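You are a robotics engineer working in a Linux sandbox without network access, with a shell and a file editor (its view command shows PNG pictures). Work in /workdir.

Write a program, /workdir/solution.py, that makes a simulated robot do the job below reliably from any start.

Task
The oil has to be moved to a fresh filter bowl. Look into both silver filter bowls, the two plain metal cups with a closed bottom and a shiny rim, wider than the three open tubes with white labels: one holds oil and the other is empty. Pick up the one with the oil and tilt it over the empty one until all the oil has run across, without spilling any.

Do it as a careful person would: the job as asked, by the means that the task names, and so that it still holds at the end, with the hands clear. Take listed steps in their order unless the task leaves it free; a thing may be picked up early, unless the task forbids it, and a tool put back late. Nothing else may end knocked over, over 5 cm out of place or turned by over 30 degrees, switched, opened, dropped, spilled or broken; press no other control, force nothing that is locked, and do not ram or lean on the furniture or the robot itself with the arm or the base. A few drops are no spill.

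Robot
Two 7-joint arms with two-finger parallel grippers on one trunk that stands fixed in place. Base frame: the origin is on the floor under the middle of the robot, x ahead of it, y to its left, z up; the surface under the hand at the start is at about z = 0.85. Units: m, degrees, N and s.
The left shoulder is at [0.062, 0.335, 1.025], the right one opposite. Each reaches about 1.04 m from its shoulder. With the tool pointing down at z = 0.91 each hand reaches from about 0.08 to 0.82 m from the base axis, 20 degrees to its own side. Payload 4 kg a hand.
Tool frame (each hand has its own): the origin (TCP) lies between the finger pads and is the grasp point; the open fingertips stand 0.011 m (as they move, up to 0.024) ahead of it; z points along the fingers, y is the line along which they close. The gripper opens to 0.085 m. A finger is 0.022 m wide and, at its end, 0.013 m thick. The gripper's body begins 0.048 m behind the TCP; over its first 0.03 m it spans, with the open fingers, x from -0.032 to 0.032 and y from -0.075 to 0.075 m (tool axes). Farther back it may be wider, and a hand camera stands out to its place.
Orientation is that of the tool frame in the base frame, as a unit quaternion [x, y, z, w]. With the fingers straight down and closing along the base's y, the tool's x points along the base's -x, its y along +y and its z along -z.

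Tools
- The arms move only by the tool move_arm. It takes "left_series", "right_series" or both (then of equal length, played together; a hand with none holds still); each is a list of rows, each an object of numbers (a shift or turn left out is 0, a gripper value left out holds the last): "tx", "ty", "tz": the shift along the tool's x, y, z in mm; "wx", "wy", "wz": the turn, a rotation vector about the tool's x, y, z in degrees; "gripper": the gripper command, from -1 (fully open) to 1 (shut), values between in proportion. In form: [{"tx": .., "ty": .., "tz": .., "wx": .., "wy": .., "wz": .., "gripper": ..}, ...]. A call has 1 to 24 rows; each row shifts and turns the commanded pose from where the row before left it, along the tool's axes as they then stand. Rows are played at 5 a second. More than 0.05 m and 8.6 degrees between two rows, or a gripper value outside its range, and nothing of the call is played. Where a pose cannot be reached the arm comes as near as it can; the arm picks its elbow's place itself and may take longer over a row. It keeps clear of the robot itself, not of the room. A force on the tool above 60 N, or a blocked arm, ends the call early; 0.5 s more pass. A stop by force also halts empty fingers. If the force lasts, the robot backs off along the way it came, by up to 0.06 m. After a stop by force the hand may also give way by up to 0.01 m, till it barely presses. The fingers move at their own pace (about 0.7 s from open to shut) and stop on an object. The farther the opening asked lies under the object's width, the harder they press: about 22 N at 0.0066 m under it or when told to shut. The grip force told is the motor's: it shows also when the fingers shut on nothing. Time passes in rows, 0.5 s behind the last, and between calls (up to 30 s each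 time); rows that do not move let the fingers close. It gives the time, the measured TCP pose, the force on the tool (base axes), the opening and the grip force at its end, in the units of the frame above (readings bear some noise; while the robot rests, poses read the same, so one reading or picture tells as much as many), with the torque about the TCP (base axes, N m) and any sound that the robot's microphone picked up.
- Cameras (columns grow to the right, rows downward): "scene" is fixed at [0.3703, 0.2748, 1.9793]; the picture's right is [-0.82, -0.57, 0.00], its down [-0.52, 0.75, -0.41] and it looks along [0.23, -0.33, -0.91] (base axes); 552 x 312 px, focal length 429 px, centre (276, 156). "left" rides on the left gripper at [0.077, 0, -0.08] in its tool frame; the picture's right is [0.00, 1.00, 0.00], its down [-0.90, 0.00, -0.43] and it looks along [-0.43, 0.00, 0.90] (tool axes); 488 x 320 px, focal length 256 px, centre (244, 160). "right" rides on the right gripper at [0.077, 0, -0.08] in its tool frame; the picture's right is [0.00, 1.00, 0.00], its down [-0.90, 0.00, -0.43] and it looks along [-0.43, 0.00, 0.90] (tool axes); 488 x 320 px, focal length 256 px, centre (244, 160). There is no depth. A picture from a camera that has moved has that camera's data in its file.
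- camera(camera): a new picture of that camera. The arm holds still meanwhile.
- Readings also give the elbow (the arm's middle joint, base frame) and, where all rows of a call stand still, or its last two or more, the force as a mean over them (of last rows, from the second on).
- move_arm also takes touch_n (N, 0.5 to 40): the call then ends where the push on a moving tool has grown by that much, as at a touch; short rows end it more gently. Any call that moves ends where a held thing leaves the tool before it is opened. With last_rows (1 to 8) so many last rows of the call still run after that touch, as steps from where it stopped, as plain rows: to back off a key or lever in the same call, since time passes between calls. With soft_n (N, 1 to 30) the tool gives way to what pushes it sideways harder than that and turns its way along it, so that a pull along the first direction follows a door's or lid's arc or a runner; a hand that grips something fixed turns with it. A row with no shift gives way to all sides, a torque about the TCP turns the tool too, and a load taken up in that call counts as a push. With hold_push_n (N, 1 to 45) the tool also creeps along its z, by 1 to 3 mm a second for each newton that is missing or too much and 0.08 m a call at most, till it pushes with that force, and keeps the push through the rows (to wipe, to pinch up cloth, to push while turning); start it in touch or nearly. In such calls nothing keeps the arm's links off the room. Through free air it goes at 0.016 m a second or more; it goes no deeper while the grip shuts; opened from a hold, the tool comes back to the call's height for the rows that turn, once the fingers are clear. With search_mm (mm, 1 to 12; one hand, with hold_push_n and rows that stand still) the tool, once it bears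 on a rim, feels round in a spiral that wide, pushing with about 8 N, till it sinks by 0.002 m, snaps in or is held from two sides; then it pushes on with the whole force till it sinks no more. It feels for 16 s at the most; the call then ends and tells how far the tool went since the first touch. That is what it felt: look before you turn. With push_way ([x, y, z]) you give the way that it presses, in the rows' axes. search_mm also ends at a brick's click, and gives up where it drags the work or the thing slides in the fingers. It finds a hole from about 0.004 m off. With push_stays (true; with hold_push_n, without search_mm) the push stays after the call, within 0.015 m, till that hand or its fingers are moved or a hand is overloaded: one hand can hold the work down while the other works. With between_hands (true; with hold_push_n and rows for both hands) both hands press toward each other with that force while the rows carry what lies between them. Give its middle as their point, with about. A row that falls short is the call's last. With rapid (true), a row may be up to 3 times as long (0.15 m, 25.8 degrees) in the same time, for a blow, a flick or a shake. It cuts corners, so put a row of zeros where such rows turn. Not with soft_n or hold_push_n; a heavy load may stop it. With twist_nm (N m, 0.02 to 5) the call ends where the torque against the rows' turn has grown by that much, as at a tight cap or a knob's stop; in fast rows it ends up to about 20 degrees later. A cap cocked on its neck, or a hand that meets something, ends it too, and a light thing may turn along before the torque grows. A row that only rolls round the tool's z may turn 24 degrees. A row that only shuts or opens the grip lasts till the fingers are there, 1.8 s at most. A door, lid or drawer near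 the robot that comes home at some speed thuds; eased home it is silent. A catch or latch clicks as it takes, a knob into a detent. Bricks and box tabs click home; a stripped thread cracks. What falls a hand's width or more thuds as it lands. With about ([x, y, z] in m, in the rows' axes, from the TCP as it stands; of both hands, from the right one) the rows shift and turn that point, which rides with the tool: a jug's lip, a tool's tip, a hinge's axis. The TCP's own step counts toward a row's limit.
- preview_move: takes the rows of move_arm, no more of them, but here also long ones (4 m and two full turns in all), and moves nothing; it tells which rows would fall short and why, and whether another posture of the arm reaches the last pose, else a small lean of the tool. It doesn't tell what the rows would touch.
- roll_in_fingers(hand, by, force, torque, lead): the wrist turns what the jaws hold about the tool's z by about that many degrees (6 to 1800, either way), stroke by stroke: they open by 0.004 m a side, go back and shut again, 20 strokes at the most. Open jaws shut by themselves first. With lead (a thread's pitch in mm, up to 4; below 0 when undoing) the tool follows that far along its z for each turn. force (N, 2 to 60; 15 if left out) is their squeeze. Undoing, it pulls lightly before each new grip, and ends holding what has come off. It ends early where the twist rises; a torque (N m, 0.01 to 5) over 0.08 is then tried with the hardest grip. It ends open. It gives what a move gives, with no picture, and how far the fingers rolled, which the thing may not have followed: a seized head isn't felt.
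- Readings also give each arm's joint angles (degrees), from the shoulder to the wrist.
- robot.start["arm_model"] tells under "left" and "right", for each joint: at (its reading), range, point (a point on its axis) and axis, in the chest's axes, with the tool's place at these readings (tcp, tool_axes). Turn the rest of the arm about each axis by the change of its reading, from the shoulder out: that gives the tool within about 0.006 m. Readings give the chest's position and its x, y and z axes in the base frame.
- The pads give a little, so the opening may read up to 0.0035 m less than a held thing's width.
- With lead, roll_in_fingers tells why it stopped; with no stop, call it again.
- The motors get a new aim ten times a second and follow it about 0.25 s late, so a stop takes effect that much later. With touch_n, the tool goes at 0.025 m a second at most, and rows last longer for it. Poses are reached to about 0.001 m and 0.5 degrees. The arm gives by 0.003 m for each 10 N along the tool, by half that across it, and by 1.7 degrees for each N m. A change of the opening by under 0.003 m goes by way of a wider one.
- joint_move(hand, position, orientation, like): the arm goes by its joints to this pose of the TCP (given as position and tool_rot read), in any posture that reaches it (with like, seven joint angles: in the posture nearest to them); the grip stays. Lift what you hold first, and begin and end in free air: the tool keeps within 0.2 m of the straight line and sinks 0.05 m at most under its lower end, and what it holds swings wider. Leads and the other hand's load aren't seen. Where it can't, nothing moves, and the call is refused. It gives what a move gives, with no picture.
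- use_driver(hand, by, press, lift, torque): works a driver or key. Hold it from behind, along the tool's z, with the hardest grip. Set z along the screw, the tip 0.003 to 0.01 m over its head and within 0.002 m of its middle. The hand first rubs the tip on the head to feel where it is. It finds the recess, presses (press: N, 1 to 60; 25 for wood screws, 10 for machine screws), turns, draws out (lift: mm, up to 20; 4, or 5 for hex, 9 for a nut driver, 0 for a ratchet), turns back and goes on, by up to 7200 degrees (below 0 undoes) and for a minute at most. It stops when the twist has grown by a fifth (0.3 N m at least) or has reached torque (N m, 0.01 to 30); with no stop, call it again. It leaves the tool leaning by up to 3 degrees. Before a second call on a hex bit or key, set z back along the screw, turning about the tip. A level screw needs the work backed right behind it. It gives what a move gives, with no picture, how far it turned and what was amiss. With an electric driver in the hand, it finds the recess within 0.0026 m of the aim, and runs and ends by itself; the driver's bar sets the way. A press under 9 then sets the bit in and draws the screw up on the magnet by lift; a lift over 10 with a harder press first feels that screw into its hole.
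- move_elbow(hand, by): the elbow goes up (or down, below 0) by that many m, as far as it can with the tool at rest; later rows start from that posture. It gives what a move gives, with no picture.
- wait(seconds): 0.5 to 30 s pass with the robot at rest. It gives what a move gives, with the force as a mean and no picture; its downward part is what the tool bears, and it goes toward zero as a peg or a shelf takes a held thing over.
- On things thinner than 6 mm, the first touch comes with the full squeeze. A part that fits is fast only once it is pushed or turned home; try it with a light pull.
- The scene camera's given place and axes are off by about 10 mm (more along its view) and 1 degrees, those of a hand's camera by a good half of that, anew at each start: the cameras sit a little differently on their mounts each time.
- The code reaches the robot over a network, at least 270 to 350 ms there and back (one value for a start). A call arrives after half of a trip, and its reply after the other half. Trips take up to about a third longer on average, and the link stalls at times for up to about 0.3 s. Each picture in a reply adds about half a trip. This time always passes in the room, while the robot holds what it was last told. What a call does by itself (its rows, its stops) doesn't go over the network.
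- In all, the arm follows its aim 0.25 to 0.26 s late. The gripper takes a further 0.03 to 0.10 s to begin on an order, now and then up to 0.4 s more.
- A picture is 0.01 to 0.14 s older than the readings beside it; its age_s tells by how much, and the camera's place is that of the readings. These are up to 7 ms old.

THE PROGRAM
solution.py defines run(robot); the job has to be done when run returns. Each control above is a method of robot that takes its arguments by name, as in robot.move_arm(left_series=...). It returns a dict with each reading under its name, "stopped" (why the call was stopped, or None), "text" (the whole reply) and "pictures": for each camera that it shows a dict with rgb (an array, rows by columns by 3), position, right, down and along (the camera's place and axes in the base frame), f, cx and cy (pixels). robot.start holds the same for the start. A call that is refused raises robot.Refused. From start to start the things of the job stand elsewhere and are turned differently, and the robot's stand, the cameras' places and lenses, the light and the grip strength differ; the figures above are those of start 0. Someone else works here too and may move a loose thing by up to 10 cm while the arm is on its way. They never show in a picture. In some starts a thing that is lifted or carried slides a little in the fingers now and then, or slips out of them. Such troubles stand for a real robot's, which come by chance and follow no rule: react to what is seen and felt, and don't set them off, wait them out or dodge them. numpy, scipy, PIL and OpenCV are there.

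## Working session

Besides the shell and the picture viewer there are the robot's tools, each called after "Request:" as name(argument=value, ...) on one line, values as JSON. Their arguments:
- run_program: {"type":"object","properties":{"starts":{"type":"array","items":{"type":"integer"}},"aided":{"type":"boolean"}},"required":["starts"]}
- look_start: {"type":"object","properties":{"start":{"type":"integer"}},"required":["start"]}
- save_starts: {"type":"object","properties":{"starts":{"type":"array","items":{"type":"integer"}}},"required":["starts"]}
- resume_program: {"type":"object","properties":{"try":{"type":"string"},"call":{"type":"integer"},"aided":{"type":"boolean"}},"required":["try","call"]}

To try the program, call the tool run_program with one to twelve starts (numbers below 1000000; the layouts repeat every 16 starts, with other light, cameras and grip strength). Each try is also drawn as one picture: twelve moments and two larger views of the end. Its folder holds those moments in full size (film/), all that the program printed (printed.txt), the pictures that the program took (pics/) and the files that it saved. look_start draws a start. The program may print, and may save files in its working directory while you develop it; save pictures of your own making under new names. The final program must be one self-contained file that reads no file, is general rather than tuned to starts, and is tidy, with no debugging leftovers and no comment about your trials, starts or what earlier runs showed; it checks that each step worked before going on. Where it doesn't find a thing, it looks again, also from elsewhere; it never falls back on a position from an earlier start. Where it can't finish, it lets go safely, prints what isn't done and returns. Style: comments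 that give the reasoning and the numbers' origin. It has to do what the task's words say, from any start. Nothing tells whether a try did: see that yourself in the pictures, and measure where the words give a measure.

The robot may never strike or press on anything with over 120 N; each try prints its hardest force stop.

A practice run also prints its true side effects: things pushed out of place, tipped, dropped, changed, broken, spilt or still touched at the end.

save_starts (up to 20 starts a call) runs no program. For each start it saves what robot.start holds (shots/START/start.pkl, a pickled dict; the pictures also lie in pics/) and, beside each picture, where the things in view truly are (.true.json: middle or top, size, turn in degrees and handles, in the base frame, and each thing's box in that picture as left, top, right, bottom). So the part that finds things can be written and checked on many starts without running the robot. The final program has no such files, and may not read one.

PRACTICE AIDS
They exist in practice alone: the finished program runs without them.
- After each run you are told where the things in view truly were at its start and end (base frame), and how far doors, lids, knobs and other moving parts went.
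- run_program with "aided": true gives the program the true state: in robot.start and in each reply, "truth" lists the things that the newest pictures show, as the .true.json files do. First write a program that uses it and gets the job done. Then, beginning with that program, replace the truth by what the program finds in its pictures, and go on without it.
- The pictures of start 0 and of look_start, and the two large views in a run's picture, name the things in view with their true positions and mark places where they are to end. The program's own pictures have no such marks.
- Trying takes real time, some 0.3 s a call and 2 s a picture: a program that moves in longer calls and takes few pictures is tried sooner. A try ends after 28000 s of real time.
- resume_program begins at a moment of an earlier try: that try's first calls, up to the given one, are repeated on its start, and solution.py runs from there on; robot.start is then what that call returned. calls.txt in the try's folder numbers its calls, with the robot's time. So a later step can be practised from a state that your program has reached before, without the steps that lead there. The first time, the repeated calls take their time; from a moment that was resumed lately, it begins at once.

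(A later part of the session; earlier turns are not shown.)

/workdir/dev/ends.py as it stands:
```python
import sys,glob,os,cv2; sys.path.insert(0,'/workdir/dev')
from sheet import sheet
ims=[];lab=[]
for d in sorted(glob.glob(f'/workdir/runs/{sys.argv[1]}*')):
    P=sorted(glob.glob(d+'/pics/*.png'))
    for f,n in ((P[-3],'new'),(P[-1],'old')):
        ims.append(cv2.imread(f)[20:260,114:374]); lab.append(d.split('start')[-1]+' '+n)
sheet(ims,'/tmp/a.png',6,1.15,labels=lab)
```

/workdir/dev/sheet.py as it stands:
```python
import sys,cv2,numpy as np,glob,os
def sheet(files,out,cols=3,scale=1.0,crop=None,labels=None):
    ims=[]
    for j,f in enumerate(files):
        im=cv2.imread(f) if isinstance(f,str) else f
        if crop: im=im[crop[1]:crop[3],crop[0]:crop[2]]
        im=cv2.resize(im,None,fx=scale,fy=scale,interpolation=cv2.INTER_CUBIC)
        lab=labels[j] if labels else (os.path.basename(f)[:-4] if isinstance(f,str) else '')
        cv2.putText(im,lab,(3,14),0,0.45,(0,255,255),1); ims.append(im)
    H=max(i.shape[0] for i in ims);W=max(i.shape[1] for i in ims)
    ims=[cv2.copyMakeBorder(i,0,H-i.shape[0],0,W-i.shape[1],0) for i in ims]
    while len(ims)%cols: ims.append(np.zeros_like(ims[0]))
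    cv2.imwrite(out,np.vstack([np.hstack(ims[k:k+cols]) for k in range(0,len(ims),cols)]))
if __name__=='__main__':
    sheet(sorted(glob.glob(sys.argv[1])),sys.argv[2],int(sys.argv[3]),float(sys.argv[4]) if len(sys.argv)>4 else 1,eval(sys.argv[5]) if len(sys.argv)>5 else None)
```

Request:
run_program(starts=[16000,16001,16002,16003,16004,16005,16006,16007,16008,16009,16010,16011])

```text
start 16000: the program ran to its end; ended at 213 s after 87 calls; force stops 0; side effects: none; picture: runs/021_start16000/film.png
truly, at the start (base frame, m): filter bowl middle [0.909, 0.235, 0.91], turned 160.0 degrees; filter bowl middle [0.506, -0.147, 0.91], turned -90.0 degrees
truly, at the end (base frame, m): filter bowl middle [0.907, 0.234, 0.91], turned 148.0 degrees; filter bowl middle [0.506, -0.147, 0.91], turned -90.0 degrees; metal sleeve middle [0.534, -0.442, 0.905], turned -123.0 degrees; filter housing middle [0.721, -0.346, 0.995], turned -131.0 degrees
truly, parts that move: ultrasonic bath power button slides from 0 (shut) to 2 (open) mm: -0 at the start, -0 to -0 on the way, -0 at the end; ultrasonic bath timer knob turns from 0 (shut) to 270 (open) degrees: 0 at the start, 0 to 0 on the way, 0 at the end; tare key slides from 0 (shut) to 2 (open) mm: -0 at the start, -0 to -0 on the way, -0 at the end
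poured 1.9 N of oil
done: the oil is in the fresh bowl, and the emptied bowl is back on the bench

start 16001: the program ran to its end; ended at 166 s after 69 calls; force stops 0; side effects: none; picture: runs/021_start16001/film.png
truly, at the start (base frame, m): filter bowl middle [0.753, 0.067, 0.91], turned -14.0 degrees; filter bowl middle [0.646, -0.103, 0.91], turned -90.0 degrees
truly, at the end (base frame, m): filter bowl middle [0.752, 0.065, 0.91], turned -15.0 degrees; filter bowl middle [0.646, -0.103, 0.91], turned -90.0 degrees; filter housing middle [0.757, -0.382, 0.995], turned -131.0 degrees
truly, parts that move: tare key slides from 0 (shut) to 2 (open) mm: -0 at the start, -0 to -0 on the way, -0 at the end
poured 2.0 N of oil
done: the oil is in the fresh bowl, and the emptied bowl is back on the bench

start 16002: the program ran to its end; ended at 217 s after 88 calls; force stops 0; side effects: none; picture: runs/021_start16002/film.png
truly, at the start (base frame, m): filter bowl middle [0.916, 0.249, 0.91], turned 113.0 degrees; filter bowl middle [0.528, -0.11, 0.91], turned -115.0 degrees
truly, at the end (base frame, m): filter bowl middle [0.916, 0.248, 0.91], turned 113.0 degrees; filter bowl middle [0.528, -0.11, 0.91], turned -115.0 degrees; sponge middle [0.905, -0.028, 0.866]
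truly, parts that move: tare key slides from 0 (shut) to 2 (open) mm: -0 at the start, -0 to -0 on the way, -0 at the end
poured 1.7 N of oil
done: the oil is in the fresh bowl, and the emptied bowl is back on the bench

start 16003: the program ran to its end; ended at 207 s after 84 calls; force stops 0; side effects: none; picture: runs/021_start16003/film.png
truly, at the start (base frame, m): filter bowl middle [0.808, -0.035, 0.91], turned 4.0 degrees; filter bowl middle [0.478, -0.223, 0.91], turned -175.0 degrees
truly, at the end (base frame, m): filter bowl middle [0.81, -0.034, 0.91], turned 3.0 degrees; filter bowl middle [0.478, -0.223, 0.91], turned -175.0 degrees; sponge middle [0.904, -0.098, 0.866]; nut middle [1.026, -0.05, 0.868], turned -95.0 degrees; filter housing middle [0.721, -0.417, 0.995], turned -131.0 degrees
truly, parts that move: tare key slides from 0 (shut) to 2 (open) mm: -0 at the start, -0 to -0 on the way, -0 at the end
poured 1.8 N of oil
done: the oil is in the fresh bowl, and the emptied bowl is back on the bench

start 16004: the program ran to its end; ended at 201 s after 83 calls; force stops 0; side effects: none; picture: runs/021_start16004/film.png
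truly, at the start (base frame, m): filter bowl middle [0.629, -0.073, 0.91], turned 138.0 degrees; filter bowl middle [0.559, -0.365, 0.91], turned -64.0 degrees
truly, at the end (base frame, m): filter bowl middle [0.627, -0.073, 0.91], turned 144.0 degrees; filter bowl middle [0.559, -0.365, 0.91], turned -64.0 degrees
truly, parts that move: tare key slides from 0 (shut) to 2 (open) mm: -0 at the start, -0 to -0 on the way, -0 at the end
poured 1.8 N of oil
done: the oil is in the fresh bowl, and the emptied bowl is back on the bench

start 16005: the program ran to its end; ended at 235 s after 98 calls; force stops 0; side effects: none; picture: runs/021_start16005/film.png
truly, at the start (base frame, m): filter bowl middle [0.924, 0.091, 0.91], turned -133.0 degrees; filter bowl middle [0.775, 0.0, 0.91], turned 26.0 degrees
truly, at the end (base frame, m): filter bowl middle [0.926, 0.091, 0.91], turned -138.0 degrees; filter bowl middle [0.775, 0.0, 0.91], turned 26.0 degrees; sponge middle [0.977, -0.029, 0.866]; metal sleeve middle [0.583, -0.548, 0.905], turned -133.0 degrees; scouring pad middle [0.453, -0.601, 0.855]; nut middle [1.098, 0.019, 0.868], turned -95.0 degrees; metal sleeve middle [0.605, -0.442, 0.905], turned -123.0 degrees; nut middle [1.125, 0.046, 0.868], turned -135.0 degrees; steel parts dish middle [1.118, 0.028, 0.871], turned -135.0 degrees; nut middle [1.126, 0.018, 0.868], turned -115.0 degrees
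truly, parts that move: tare key slides from 0 (shut) to 2 (open) mm: -0 at the start, -0 to -0 on the way, -0 at the end; ultrasonic bath power button slides from 0 (shut) to 2 (open) mm: -0 at the start, -0 to -0 on the way, -0 at the end; ultrasonic bath timer knob turns from 0 (shut) to 270 (open) degrees: 0 at the start, 0 to 0 on the way, 0 at the end
gripping anew: the bowl has slid by 0.027 m
poured 1.8 N of oil
gripping anew: the bowl has slid by 0.015 m
gripping anew: the bowl has slid by 0.028 m
done: the oil is in the fresh bowl, and the emptied bowl is back on the bench

start 16006: the program ran to its end; ended at 210 s after 88 calls; force stops 0; side effects: none; picture: runs/021_start16006/film.png
truly, at the start (base frame, m): filter bowl middle [0.924, 0.098, 0.91], turned 1.0 degrees; filter bowl middle [0.688, 0.006, 0.91], turned 104.0 degrees
truly, at the end (base frame, m): filter bowl middle [0.925, 0.097, 0.91], turned 6.0 degrees; filter bowl middle [0.688, 0.006, 0.91], turned 104.0 degrees; sponge middle [0.977, -0.07, 0.866]; metal sleeve middle [0.583, -0.548, 0.905], turned -133.0 degrees; scouring pad middle [0.453, -0.601, 0.855]; metal sleeve middle [0.605, -0.442, 0.905], turned -123.0 degrees; nut middle [1.098, -0.022, 0.868], turned -95.0 degrees
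truly, parts that move: tare key slides from 0 (shut) to 2 (open) mm: -0 at the start, -0 to -0 on the way, -0 at the end; ultrasonic bath power button slides from 0 (shut) to 2 (open) mm: -0 at the start, -0 to -0 on the way, -0 at the end
poured 1.7 N of oil
gripping anew: the bowl has slid by 0.016 m
done: the oil is in the fresh bowl, and the emptied bowl is back on the bench

start 16007: the program ran to its end; ended at 186 s after 77 calls; force stops 0; side effects: none; picture: runs/021_start16007/film.png
truly, at the start (base frame, m): filter bowl middle [0.856, 0.229, 0.91], turned -134.0 degrees; filter bowl middle [0.786, -0.084, 0.91], turned -11.0 degrees
truly, at the end (base frame, m): filter bowl middle [0.855, 0.23, 0.91], turned -135.0 degrees; filter bowl middle [0.786, -0.084, 0.91], turned -11.0 degrees; filter housing middle [0.757, -0.382, 0.995], turned -131.0 degrees; sponge middle [0.933, -0.056, 0.866]
truly, parts that move: tare key slides from 0 (shut) to 2 (open) mm: -0 at the start, -0 to -0 on the way, -0 at the end
poured 1.9 N of oil
done: the oil is in the fresh bowl, and the emptied bowl is back on the bench

start 16008: the program ran to its end; ended at 179 s after 73 calls; force stops 0; side effects: none; picture: runs/021_start16008/film.png
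truly, at the start (base frame, m): filter bowl middle [0.781, 0.098, 0.91], turned 35.0 degrees; filter bowl middle [0.559, -0.072, 0.91], turned -53.0 degrees
truly, at the end (base frame, m): filter bowl middle [0.779, 0.097, 0.91], turned 35.0 degrees; filter bowl middle [0.559, -0.072, 0.91], turned -53.0 degrees; sponge middle [0.912, -0.035, 0.866]
truly, parts that move: tare key slides from 0 (shut) to 2 (open) mm: -0 at the start, -0 to -0 on the way, -0 at the end
poured 1.8 N of oil
done: the oil is in the fresh bowl, and the emptied bowl is back on the bench

start 16009: the program ran to its end; ended at 202 s after 83 calls; force stops 0; side effects: none; picture: runs/021_start16009/film.png
truly, at the start (base frame, m): filter bowl middle [0.918, 0.182, 0.91], turned -31.0 degrees; filter bowl middle [0.57, -0.116, 0.91], turned 22.0 degrees
truly, at the end (base frame, m): filter bowl middle [0.92, 0.181, 0.91], turned -31.0 degrees; filter bowl middle [0.57, -0.116, 0.91], turned 22.0 degrees; sponge middle [0.917, -0.04, 0.866]; nut middle [1.039, 0.008, 0.868], turned -95.0 degrees; nut middle [1.066, 0.035, 0.868], turned -135.0 degrees; steel parts dish middle [1.059, 0.016, 0.871], turned -135.0 degrees; filter housing middle [0.757, -0.382, 0.995], turned -131.0 degrees; nut middle [1.066, 0.007, 0.868], turned -115.0 degrees
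truly, parts that move: tare key slides from 0 (shut) to 2 (open) mm: -0 at the start, -0 to -0 on the way, -0 at the end
poured 1.7 N of oil
done: the oil is in the fresh bowl, and the emptied bowl is back on the bench

start 16010: the program ran to its end; ended at 210 s after 88 calls; force stops 0; side effects: none; picture: runs/021_start16010/film.png
truly, at the start (base frame, m): filter bowl middle [0.795, 0.212, 0.91], turned 35.0 degrees; filter bowl middle [0.536, -0.042, 0.91], turned -134.0 degrees
truly, at the end (base frame, m): filter bowl middle [0.796, 0.212, 0.91], turned 37.0 degrees; filter bowl middle [0.536, -0.042, 0.91], turned -134.0 degrees; sponge middle [0.856, 0.021, 0.866]
truly, parts that move: tare key slides from 0 (shut) to 2 (open) mm: -0 at the start, -0 to -0 on the way, -0 at the end
gripping anew: the bowl has slid by 0.022 m
poured 1.7 N of oil
done: the oil is in the fresh bowl, and the emptied bowl is back on the bench

start 16011: the program ran to its end; ended at 196 s after 77 calls; force stops 0; side effects: none; picture: runs/021_start16011/film.png
truly, at the start (base frame, m): filter bowl middle [0.951, 0.241, 0.91], turned -146.0 degrees; filter bowl middle [0.668, -0.018, 0.91], turned -39.0 degrees
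truly, at the end (base frame, m): filter bowl middle [0.95, 0.243, 0.91], turned -147.0 degrees; filter bowl middle [0.668, -0.018, 0.91], turned -39.0 degrees; filter housing middle [0.721, -0.346, 0.995], turned -131.0 degrees
truly, parts that move: sander trigger turns from 0 (shut) to 6 (open) degrees: -0 at the start, -0 to -0 on the way, -0 at the end; ultrasonic bath power button slides from 0 (shut) to 2 (open) mm: -0 at the start, -0 to -0 on the way, -0 at the end; ultrasonic bath timer knob turns from 0 (shut) to 270 (open) degrees: 0 at the start, 0 to 0 on the way, 0 at the end; tare key slides from 0 (shut) to 2 (open) mm: -0 at the start, -0 to -0 on the way, -0 at the end
poured 2.0 N of oil
done: the oil is in the fresh bowl, and the emptied bowl is back on the bench
```

```bash
cd /workdir && cmp solution.py dev/final_v3.py && echo same && python3 dev/ends.py 021_ && wc -l solution.py
```

```text
same
1169 solution.py
```

View /tmp/a.png

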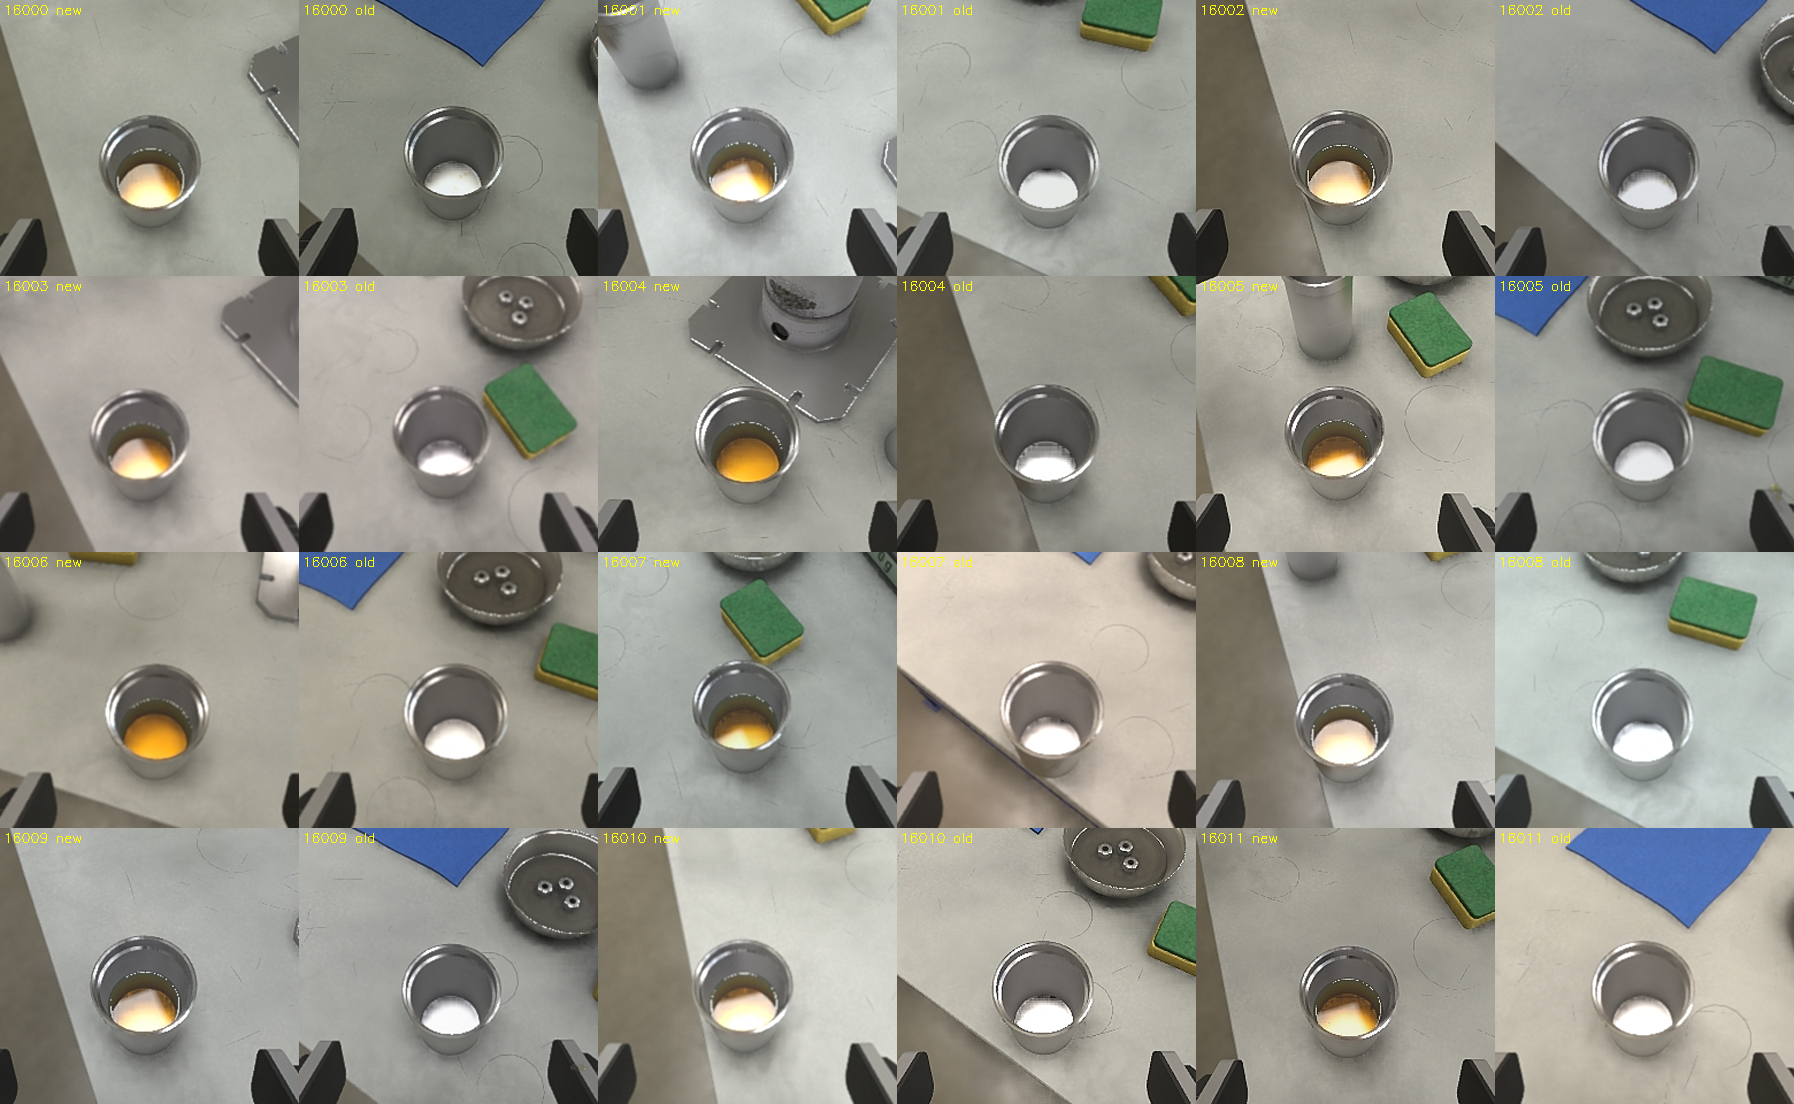

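Request:
run_program(starts=[16012,16013,16014,16015,32012,32013,32014,32015,480001,480004,480007,480010], aided=false)

```text
start 16012: the program ran to its end; ended at 199 s after 91 calls; force stops 0; side effects: none; picture: runs/022_start16012/film.png
truly, at the start (base frame, m): filter bowl middle [0.691, 0.122, 0.91], turned 135.0 degrees; filter bowl middle [0.431, -0.159, 0.91], turned 29.0 degrees
truly, at the end (base frame, m): filter bowl middle [0.69, 0.122, 0.91], turned 136.0 degrees; filter bowl middle [0.431, -0.159, 0.91], turned 29.0 degrees; metal sleeve middle [0.534, -0.442, 0.905], turned -123.0 degrees
truly, parts that move: sander trigger turns from 0 (shut) to 6 (open) degrees: -0 at the start, -0 to -0 on the way, -0 at the end
gripping anew: the bowl has slid by 0.026 m
poured 1.7 N of oil
done: the oil is in the fresh bowl, and the emptied bowl is back on the bench

start 16013: the program ran to its end; ended at 167 s after 69 calls; force stops 0; side effects: none; picture: runs/022_start16013/film.png
truly, at the start (base frame, m): filter bowl middle [0.702, 0.048, 0.91], turned 166.0 degrees; filter bowl middle [0.61, -0.122, 0.91], turned -104.0 degrees
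truly, at the end (base frame, m): filter bowl middle [0.704, 0.048, 0.91], turned 166.0 degrees; filter bowl middle [0.61, -0.122, 0.91], turned -104.0 degrees; filter housing middle [0.792, -0.346, 0.995], turned -131.0 degrees; metal sleeve middle [0.605, -0.442, 0.905], turned -123.0 degrees
truly, parts that move: tare key slides from 0 (shut) to 2 (open) mm: -0 at the start, -0 to -0 on the way, -0 at the end
poured 1.9 N of oil
done: the oil is in the fresh bowl, and the emptied bowl is back on the bench

start 16014: the program ran to its end; ended at 228 s after 100 calls; force stops 0; side effects: none; picture: runs/022_start16014/film.png
truly, at the start (base frame, m): filter bowl middle [0.996, 0.057, 0.91], turned -44.0 degrees; filter bowl middle [0.564, -0.192, 0.91], turned 155.0 degrees
truly, at the end (base frame, m): filter bowl middle [0.998, 0.056, 0.91], turned -42.0 degrees; filter bowl middle [0.564, -0.192, 0.91], turned 155.0 degrees; metal sleeve middle [0.64, -0.477, 0.905], turned -123.0 degrees; sponge middle [1.013, -0.104, 0.866]
truly, parts that move: tare key slides from 0 (shut) to 2 (open) mm: -0 at the start, -0 to -0 on the way, -0 at the end; ultrasonic bath power button slides from 0 (shut) to 2 (open) mm: -0 at the start, -0 to -0 on the way, -0 at the end; ultrasonic bath timer knob turns from 0 (shut) to 270 (open) degrees: 0 at the start, 0 to 0 on the way, 0 at the end
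poured 1.9 N of oil
gripping anew: the bowl has slid by 0.027 m
gripping anew: the bowl has slid by 0.017 m
done: the oil is in the fresh bowl, and the emptied bowl is back on the bench

start 16015: the program ran to its end; ended at 213 s after 87 calls; force stops 0; side effects: none; picture: runs/022_start16015/film.png
truly, at the start (base frame, m): filter bowl middle [0.933, 0.192, 0.91], turned -151.0 degrees; filter bowl middle [0.501, -0.107, 0.91], turned -66.0 degrees
truly, at the end (base frame, m): filter bowl middle [0.935, 0.193, 0.91], turned -151.0 degrees; filter bowl middle [0.501, -0.107, 0.91], turned -66.0 degrees; sponge middle [0.885, -0.008, 0.866]; nut middle [1.007, 0.04, 0.868], turned -95.0 degrees; nut middle [1.034, 0.066, 0.868], turned -135.0 degrees; steel parts dish middle [1.027, 0.048, 0.871], turned -135.0 degrees; nut middle [1.034, 0.039, 0.868], turned -115.0 degrees; metal sleeve middle [0.534, -0.442, 0.905], turned -123.0 degrees; filter housing middle [0.721, -0.346, 0.995], turned -131.0 degrees
truly, parts that move: ultrasonic bath power button slides from 0 (shut) to 2 (open) mm: -0 at the start, -0 to -0 on the way, -0 at the end; ultrasonic bath timer knob turns from 0 (shut) to 270 (open) degrees: 0 at the start, 0 to 0 on the way, 0 at the end; tare key slides from 0 (shut) to 2 (open) mm: -0 at the start, -0 to -0 on the way, -0 at the end
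poured 1.5 N of oil
done: the oil is in the fresh bowl, and the emptied bowl is back on the bench

start 32012: the program ran to its end; ended at 213 s after 91 calls; force stops 0; side effects: none; picture: runs/022_start32012/film.png
truly, at the start (base frame, m): filter bowl middle [0.691, 0.122, 0.91], turned 135.0 degrees; filter bowl middle [0.431, -0.159, 0.91], turned 29.0 degrees
truly, at the end (base frame, m): filter bowl middle [0.691, 0.123, 0.91], turned 136.0 degrees; filter bowl middle [0.431, -0.159, 0.91], turned 29.0 degrees; metal sleeve middle [0.534, -0.442, 0.905], turned -123.0 degrees
gripping anew: the bowl has slid by 0.026 m
poured 1.8 N of oil
done: the oil is in the fresh bowl, and the emptied bowl is back on the bench

start 32013: the program ran to its end; ended at 165 s after 69 calls; force stops 0; side effects: none; picture: runs/022_start32013/film.png
truly, at the start (base frame, m): filter bowl middle [0.702, 0.047, 0.91], turned 166.0 degrees; filter bowl middle [0.61, -0.122, 0.91], turned -104.0 degrees
truly, at the end (base frame, m): filter bowl middle [0.702, 0.048, 0.91], turned 166.0 degrees; filter bowl middle [0.61, -0.122, 0.91], turned -104.0 degrees; filter housing middle [0.792, -0.346, 0.995], turned -131.0 degrees; metal sleeve middle [0.605, -0.442, 0.905], turned -123.0 degrees
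truly, parts that move: tare key slides from 0 (shut) to 2 (open) mm: -0 at the start, -0 to -0 on the way, -0 at the end
poured 1.4 N of oil
done: the oil is in the fresh bowl, and the emptied bowl is back on the bench

start 32014: the program ran to its end; ended at 205 s after 85 calls; force stops 0; side effects: none; picture: runs/022_start32014/film.png
truly, at the start (base frame, m): filter bowl middle [0.996, 0.057, 0.91], turned -44.0 degrees; filter bowl middle [0.564, -0.192, 0.91], turned 155.0 degrees
truly, at the end (base frame, m): filter bowl middle [0.996, 0.057, 0.91], turned -44.0 degrees; filter bowl middle [0.564, -0.192, 0.91], turned 155.0 degrees; metal sleeve middle [0.64, -0.477, 0.905], turned -123.0 degrees; sponge middle [1.013, -0.104, 0.866]
truly, parts that move: tare key slides from 0 (shut) to 2 (open) mm: -0 at the start, -0 to -0 on the way, -0 at the end; ultrasonic bath power button slides from 0 (shut) to 2 (open) mm: -0 at the start, -0 to -0 on the way, -0 at the end; ultrasonic bath timer knob turns from 0 (shut) to 270 (open) degrees: 0 at the start, 0 to 0 on the way, 0 at the end
poured 1.8 N of oil
done: the oil is in the fresh bowl, and the emptied bowl is back on the bench

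start 32015: the program ran to its end; ended at 234 s after 103 calls; force stops 0; side effects: none; picture: runs/022_start32015/film.png
truly, at the start (base frame, m): filter bowl middle [0.933, 0.192, 0.91], turned -151.0 degrees; filter bowl middle [0.501, -0.107, 0.91], turned -66.0 degrees
truly, at the end (base frame, m): filter bowl middle [0.935, 0.192, 0.91], turned -165.0 degrees; filter bowl middle [0.501, -0.107, 0.91], turned -66.0 degrees; sponge middle [0.885, -0.008, 0.866]; nut middle [1.007, 0.04, 0.868], turned -95.0 degrees; nut middle [1.034, 0.066, 0.868], turned -135.0 degrees; steel parts dish middle [1.027, 0.048, 0.871], turned -135.0 degrees; nut middle [1.034, 0.039, 0.868], turned -115.0 degrees; metal sleeve middle [0.534, -0.442, 0.905], turned -123.0 degrees; filter housing middle [0.721, -0.346, 0.995], turned -131.0 degrees
truly, parts that move: sander trigger turns from 0 (shut) to 6 (open) degrees: -0 at the start, -0 to -0 on the way, -0 at the end; tare key slides from 0 (shut) to 2 (open) mm: -0 at the start, -0 to -0 on the way, -0 at the end; ultrasonic bath power button slides from 0 (shut) to 2 (open) mm: -0 at the start, -0 to -0 on the way, -0 at the end; ultrasonic bath timer knob turns from 0 (shut) to 270 (open) degrees: 0 at the start, 0 to 0 on the way, 0 at the end
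poured 1.5 N of oil
gripping anew: the bowl has slid by 0.026 m
gripping anew: the bowl has slid by 0.021 m
done: the oil is in the fresh bowl, and the emptied bowl is back on the bench

start 480001: the program ran to its end; ended at 170 s after 70 calls; force stops 0; side effects: none; picture: runs/022_start480001/film.png
truly, at the start (base frame, m): filter bowl middle [0.753, 0.067, 0.91], turned -14.0 degrees; filter bowl middle [0.646, -0.103, 0.91], turned -90.0 degrees
truly, at the end (base frame, m): filter bowl middle [0.754, 0.068, 0.91], turned -14.0 degrees; filter bowl middle [0.646, -0.103, 0.91], turned -90.0 degrees; filter housing middle [0.757, -0.382, 0.995], turned -131.0 degrees
truly, parts that move: tare key slides from 0 (shut) to 2 (open) mm: -0 at the start, -0 to -0 on the way, -0 at the end
poured 1.7 N of oil
done: the oil is in the fresh bowl, and the emptied bowl is back on the bench

start 480004: the program ran to its end; ended at 211 s after 91 calls; force stops 0; side effects: none; picture: runs/022_start480004/film.png
truly, at the start (base frame, m): filter bowl middle [0.629, -0.073, 0.91], turned 138.0 degrees; filter bowl middle [0.559, -0.365, 0.91], turned -64.0 degrees
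truly, at the end (base frame, m): filter bowl middle [0.628, -0.071, 0.91], turned 144.0 degrees; filter bowl middle [0.559, -0.365, 0.91], turned -64.0 degrees
truly, parts that move: tare key slides from 0 (shut) to 2 (open) mm: -0 at the start, -0 to -0 on the way, -0 at the end
gripping anew: the bowl has slid by 0.026 m
poured 1.6 N of oil
done: the oil is in the fresh bowl, and the emptied bowl is back on the bench

start 480007: the program ran to its end; ended at 188 s after 77 calls; force stops 0; side effects: none; picture: runs/022_start480007/film.png
truly, at the start (base frame, m): filter bowl middle [0.856, 0.229, 0.91], turned -134.0 degrees; filter bowl middle [0.786, -0.084, 0.91], turned -11.0 degrees
truly, at the end (base frame, m): filter bowl middle [0.855, 0.228, 0.91], turned -136.0 degrees; filter bowl middle [0.786, -0.084, 0.91], turned -11.0 degrees; filter housing middle [0.757, -0.382, 0.995], turned -131.0 degrees; sponge middle [0.933, -0.056, 0.866]
truly, parts that move: tare key slides from 0 (shut) to 2 (open) mm: -0 at the start, -0 to -0 on the way, -0 at the end
poured 1.8 N of oil
done: the oil is in the fresh bowl, and the emptied bowl is back on the bench

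start 480010: the program ran to its end; ended at 198 s after 80 calls; force stops 0; side effects: none; picture: runs/022_start480010/film.png
truly, at the start (base frame, m): filter bowl middle [0.795, 0.212, 0.91], turned 35.0 degrees; filter bowl middle [0.536, -0.042, 0.91], turned -134.0 degrees
truly, at the end (base frame, m): filter bowl middle [0.797, 0.213, 0.91], turned 35.0 degrees; filter bowl middle [0.536, -0.042, 0.91], turned -134.0 degrees; sponge middle [0.856, 0.021, 0.866]; nut middle [0.977, 0.069, 0.868], turned -95.0 degrees
truly, parts that move: sander trigger turns from 0 (shut) to 6 (open) degrees: -0 at the start, -0 to -0 on the way, -0 at the end; tare key slides from 0 (shut) to 2 (open) mm: -0 at the start, -0 to -0 on the way, -0 at the end
poured 1.7 N of oil
done: the oil is in the fresh bowl, and the emptied bowl is back on the bench
```

```bash
cd /workdir && python3 dev/ends.py 022_ && cmp solution.py dev/final_v3.py && echo same && cat runs/022_start*/printed.txt | sort | uniq -c | sort -rn | head -30
```

```text
same
     12 done: the oil is in the fresh bowl, and the emptied bowl is back on the bench
      4 gripping anew: the bowl has slid by 0.026 m
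      3 poured 1.8 N of oil
      3 poured 1.7 N of oil
      2 poured 1.9 N of oil
      2 poured 1.5 N of oil
      1 poured 1.6 N of oil
      1 poured 1.4 N of oil
      1 gripping anew: the bowl has slid by 0.027 m
      1 gripping anew: the bowl has slid by 0.021 m
      1 gripping anew: the bowl has slid by 0.017 m
```

View /tmp/a.png

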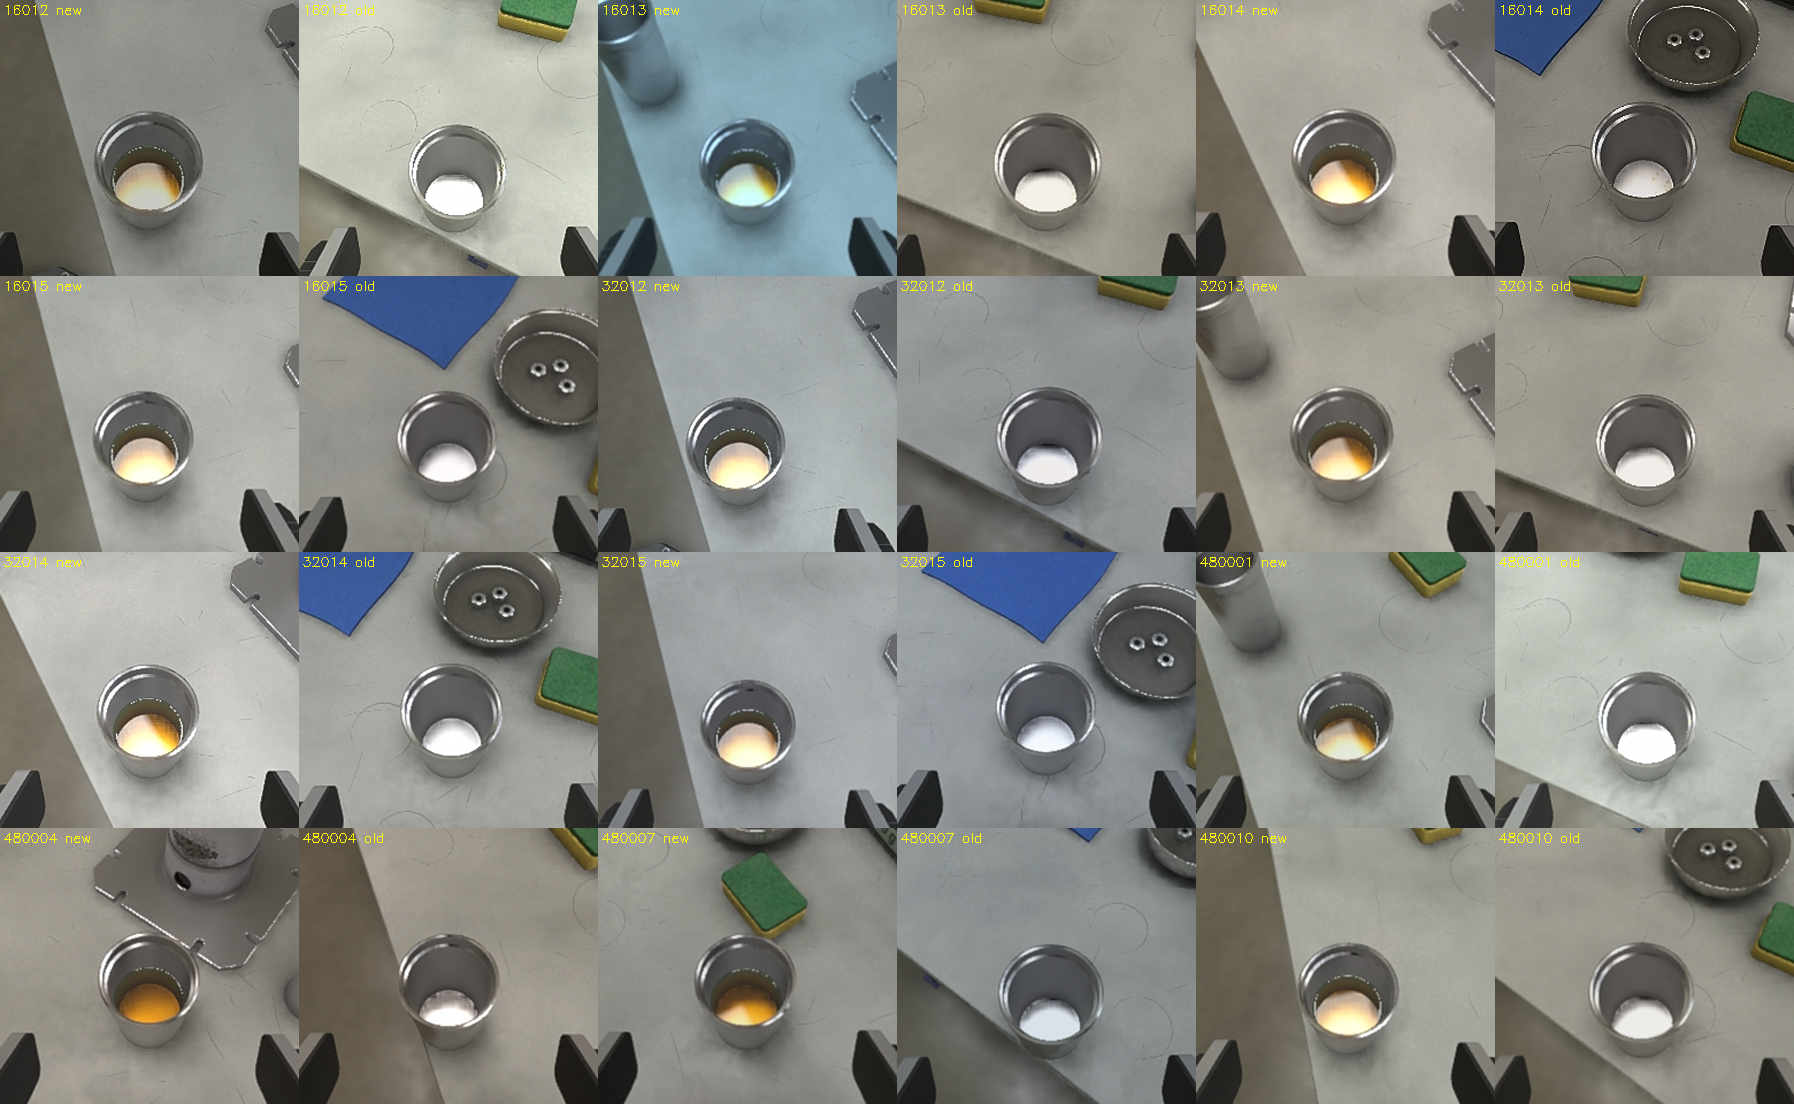

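View /workdir/runs/022_start32015/film.png

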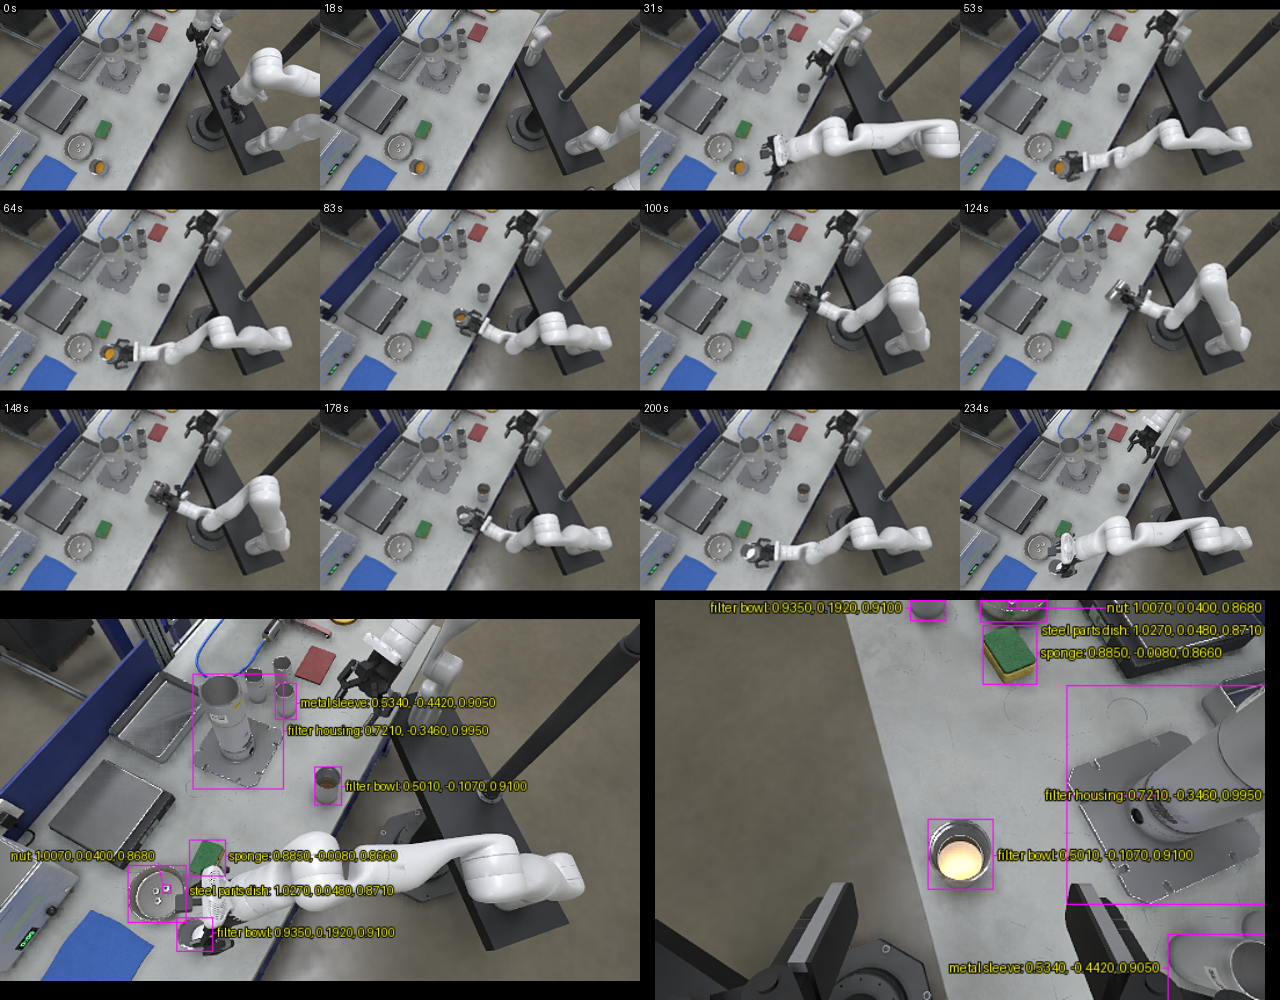

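```bash
cd /workdir && grep -n -i -E "truth|open\(|pickle|imwrite|\.save|debug|trial|start [0-9]|earlier run|hook|os\.|environ|time\.sleep" solution.py; echo ---; sed -n 1,120p solution.py
```

```text
558:    def open(self):
952:            arm.open()
1093:        arm.open()
---
"""Pour the oil from one filter bowl into the other.

The scene camera proposes where bowls may stand; a hand camera looks into each and
tells oil from empty.  One hand takes the oil bowl from the side and tilts it about
its lip over the empty one, while the other hand's camera watches that one.  The bowl
is then put back, and both are looked into again.

Lengths are in m, angles in degrees.  A bowl's place is the middle of its rim.  An
azimuth is the direction in which the fingers point, seen from above, 0 being ahead.
"""
from collections import namedtuple

import cv2
import numpy as np
from scipy import ndimage
from scipy.spatial.transform import Rotation

UP = np.array([0.0, 0.0, 1.0])

# The bowl, measured in close pictures: a flat ring on a collar, and a step inside.
BENCH_Z = 0.85
BOWL_HEIGHT = 0.120
RIM_Z = BENCH_Z + BOWL_HEIGHT
RIM_OUTER, RIM_INNER = 0.0367, 0.0337
STEP_INNER, COLLAR = 0.0316, 0.012
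WALL = 0.0345


# ---------------------------------------------------------------- geometry

def turn(axis, degrees):
    return Rotation.from_rotvec(np.radians(degrees) * np.asarray(axis, float)).as_matrix()


def heading(azimuth):
    return np.array([np.cos(np.radians(azimuth)), np.sin(np.radians(azimuth)), 0.0])


def bearing(vector):
    return np.degrees(np.arctan2(vector[1], vector[0]))


def apart(a, b):
    """Distance seen from above."""
    return np.hypot(a[0] - b[0], a[1] - b[1])


def facing(azimuth, pitch=0.0):
    """Tool axes with the camera on top and the fingers pitched below the level."""
    ahead = heading(azimuth)
    right = np.cross(ahead, UP)
    return turn(right, -pitch) @ np.column_stack([UP, right, ahead])


def grid(*axes):
    return np.stack(np.meshgrid(*axes, indexing="ij"), -1).reshape(-1, len(axes))


def span(half, step):
    return np.arange(-round(half / step), round(half / step) + 1) * step


def climb(score, x, spread, rounds=7, batch=96):
    """Maximise score (a batch of parameter rows -> values) by the cross-entropy method."""
    rng = np.random.default_rng(0)
    x, cov = np.array(x, float), np.diag(np.square(spread))
    for _ in range(rounds):
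        tries = rng.multivariate_normal(x, cov, batch)
        best = tries[np.argsort(-score(tries))[:batch // 8]]
        cov = 0.25 * cov + 0.75 * (best - x).T @ (best - x) / len(best)
        x = best.mean(0)
    return x, float(score(x[None])[0])


# ---------------------------------------------------------------- pictures

def edge_field(rgb, blur=0.9):
    """Per pixel: the gradient's direction as a double angle, scaled by a strength of 0 to 1.

    Polished metal is lighter than its background here and darker there, so the sign of
    an edge is dropped.  The logarithm makes it independent of exposure, and the strength
    saturates (half at 4 % a pixel) so that one highlight cannot outvote a faint outline.
    """
    level = cv2.GaussianBlur(np.log(rgb.astype(np.float32) + 40), (0, 0), blur)
    gx = cv2.Sobel(level, cv2.CV_32F, 1, 0) * (blur / 8)
    gy = cv2.Sobel(level, cv2.CV_32F, 0, 1) * (blur / 8)
    xx, yy, xy = (gx * gx).mean(2), (gy * gy).mean(2), (gx * gy).mean(2)
    size = np.sqrt(xx + yy) + 1e-6
    return np.dstack([xx - yy, 2 * xy]) / (size * (size + 0.04))[..., None]


def sample(image, pixels):
    """Bilinear values at an array of pixel positions; zero outside the image."""
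    flat = pixels.reshape(-1, 2).astype(np.float32)
    rows = np.pad(flat, ((0, -len(flat) % 1024), (0, 0))).reshape(-1, 1024, 2)
    values = cv2.remap(image, rows, None, cv2.INTER_LINEAR)
    return values.reshape(rows.shape[0] * 1024, -1)[:len(flat)].reshape(*pixels.shape[:-1], -1)


class View:
    """A picture with its camera's geometry."""

    def __init__(self, picture):
        self.rgb = np.asarray(picture["rgb"])
        self.origin = np.array(picture["position"], float)
        self.axes = np.array([picture["right"], picture["down"], picture["along"]], float)
        self.f = float(picture["f"])
        self.centre = np.array([picture["cx"], picture["cy"]]) - 0.5
        self.edges = edge_field(self.rgb)
        self.clear = np.zeros(self.rgb.shape[:2], np.float32)   # 0 where the hand is in the way
        self.clear[2:-2, 2:-2] = 1.0

    def remount(self, mount):
        """Correct the camera by a shift along its own axes and a roll about its view."""
        self.origin = self.origin + mount[:3] @ self.axes
        self.axes = self.axes @ turn(self.axes[2], mount[3]).T

    def depth(self, points):
        return (points - self.origin) @ self.axes[2]
```

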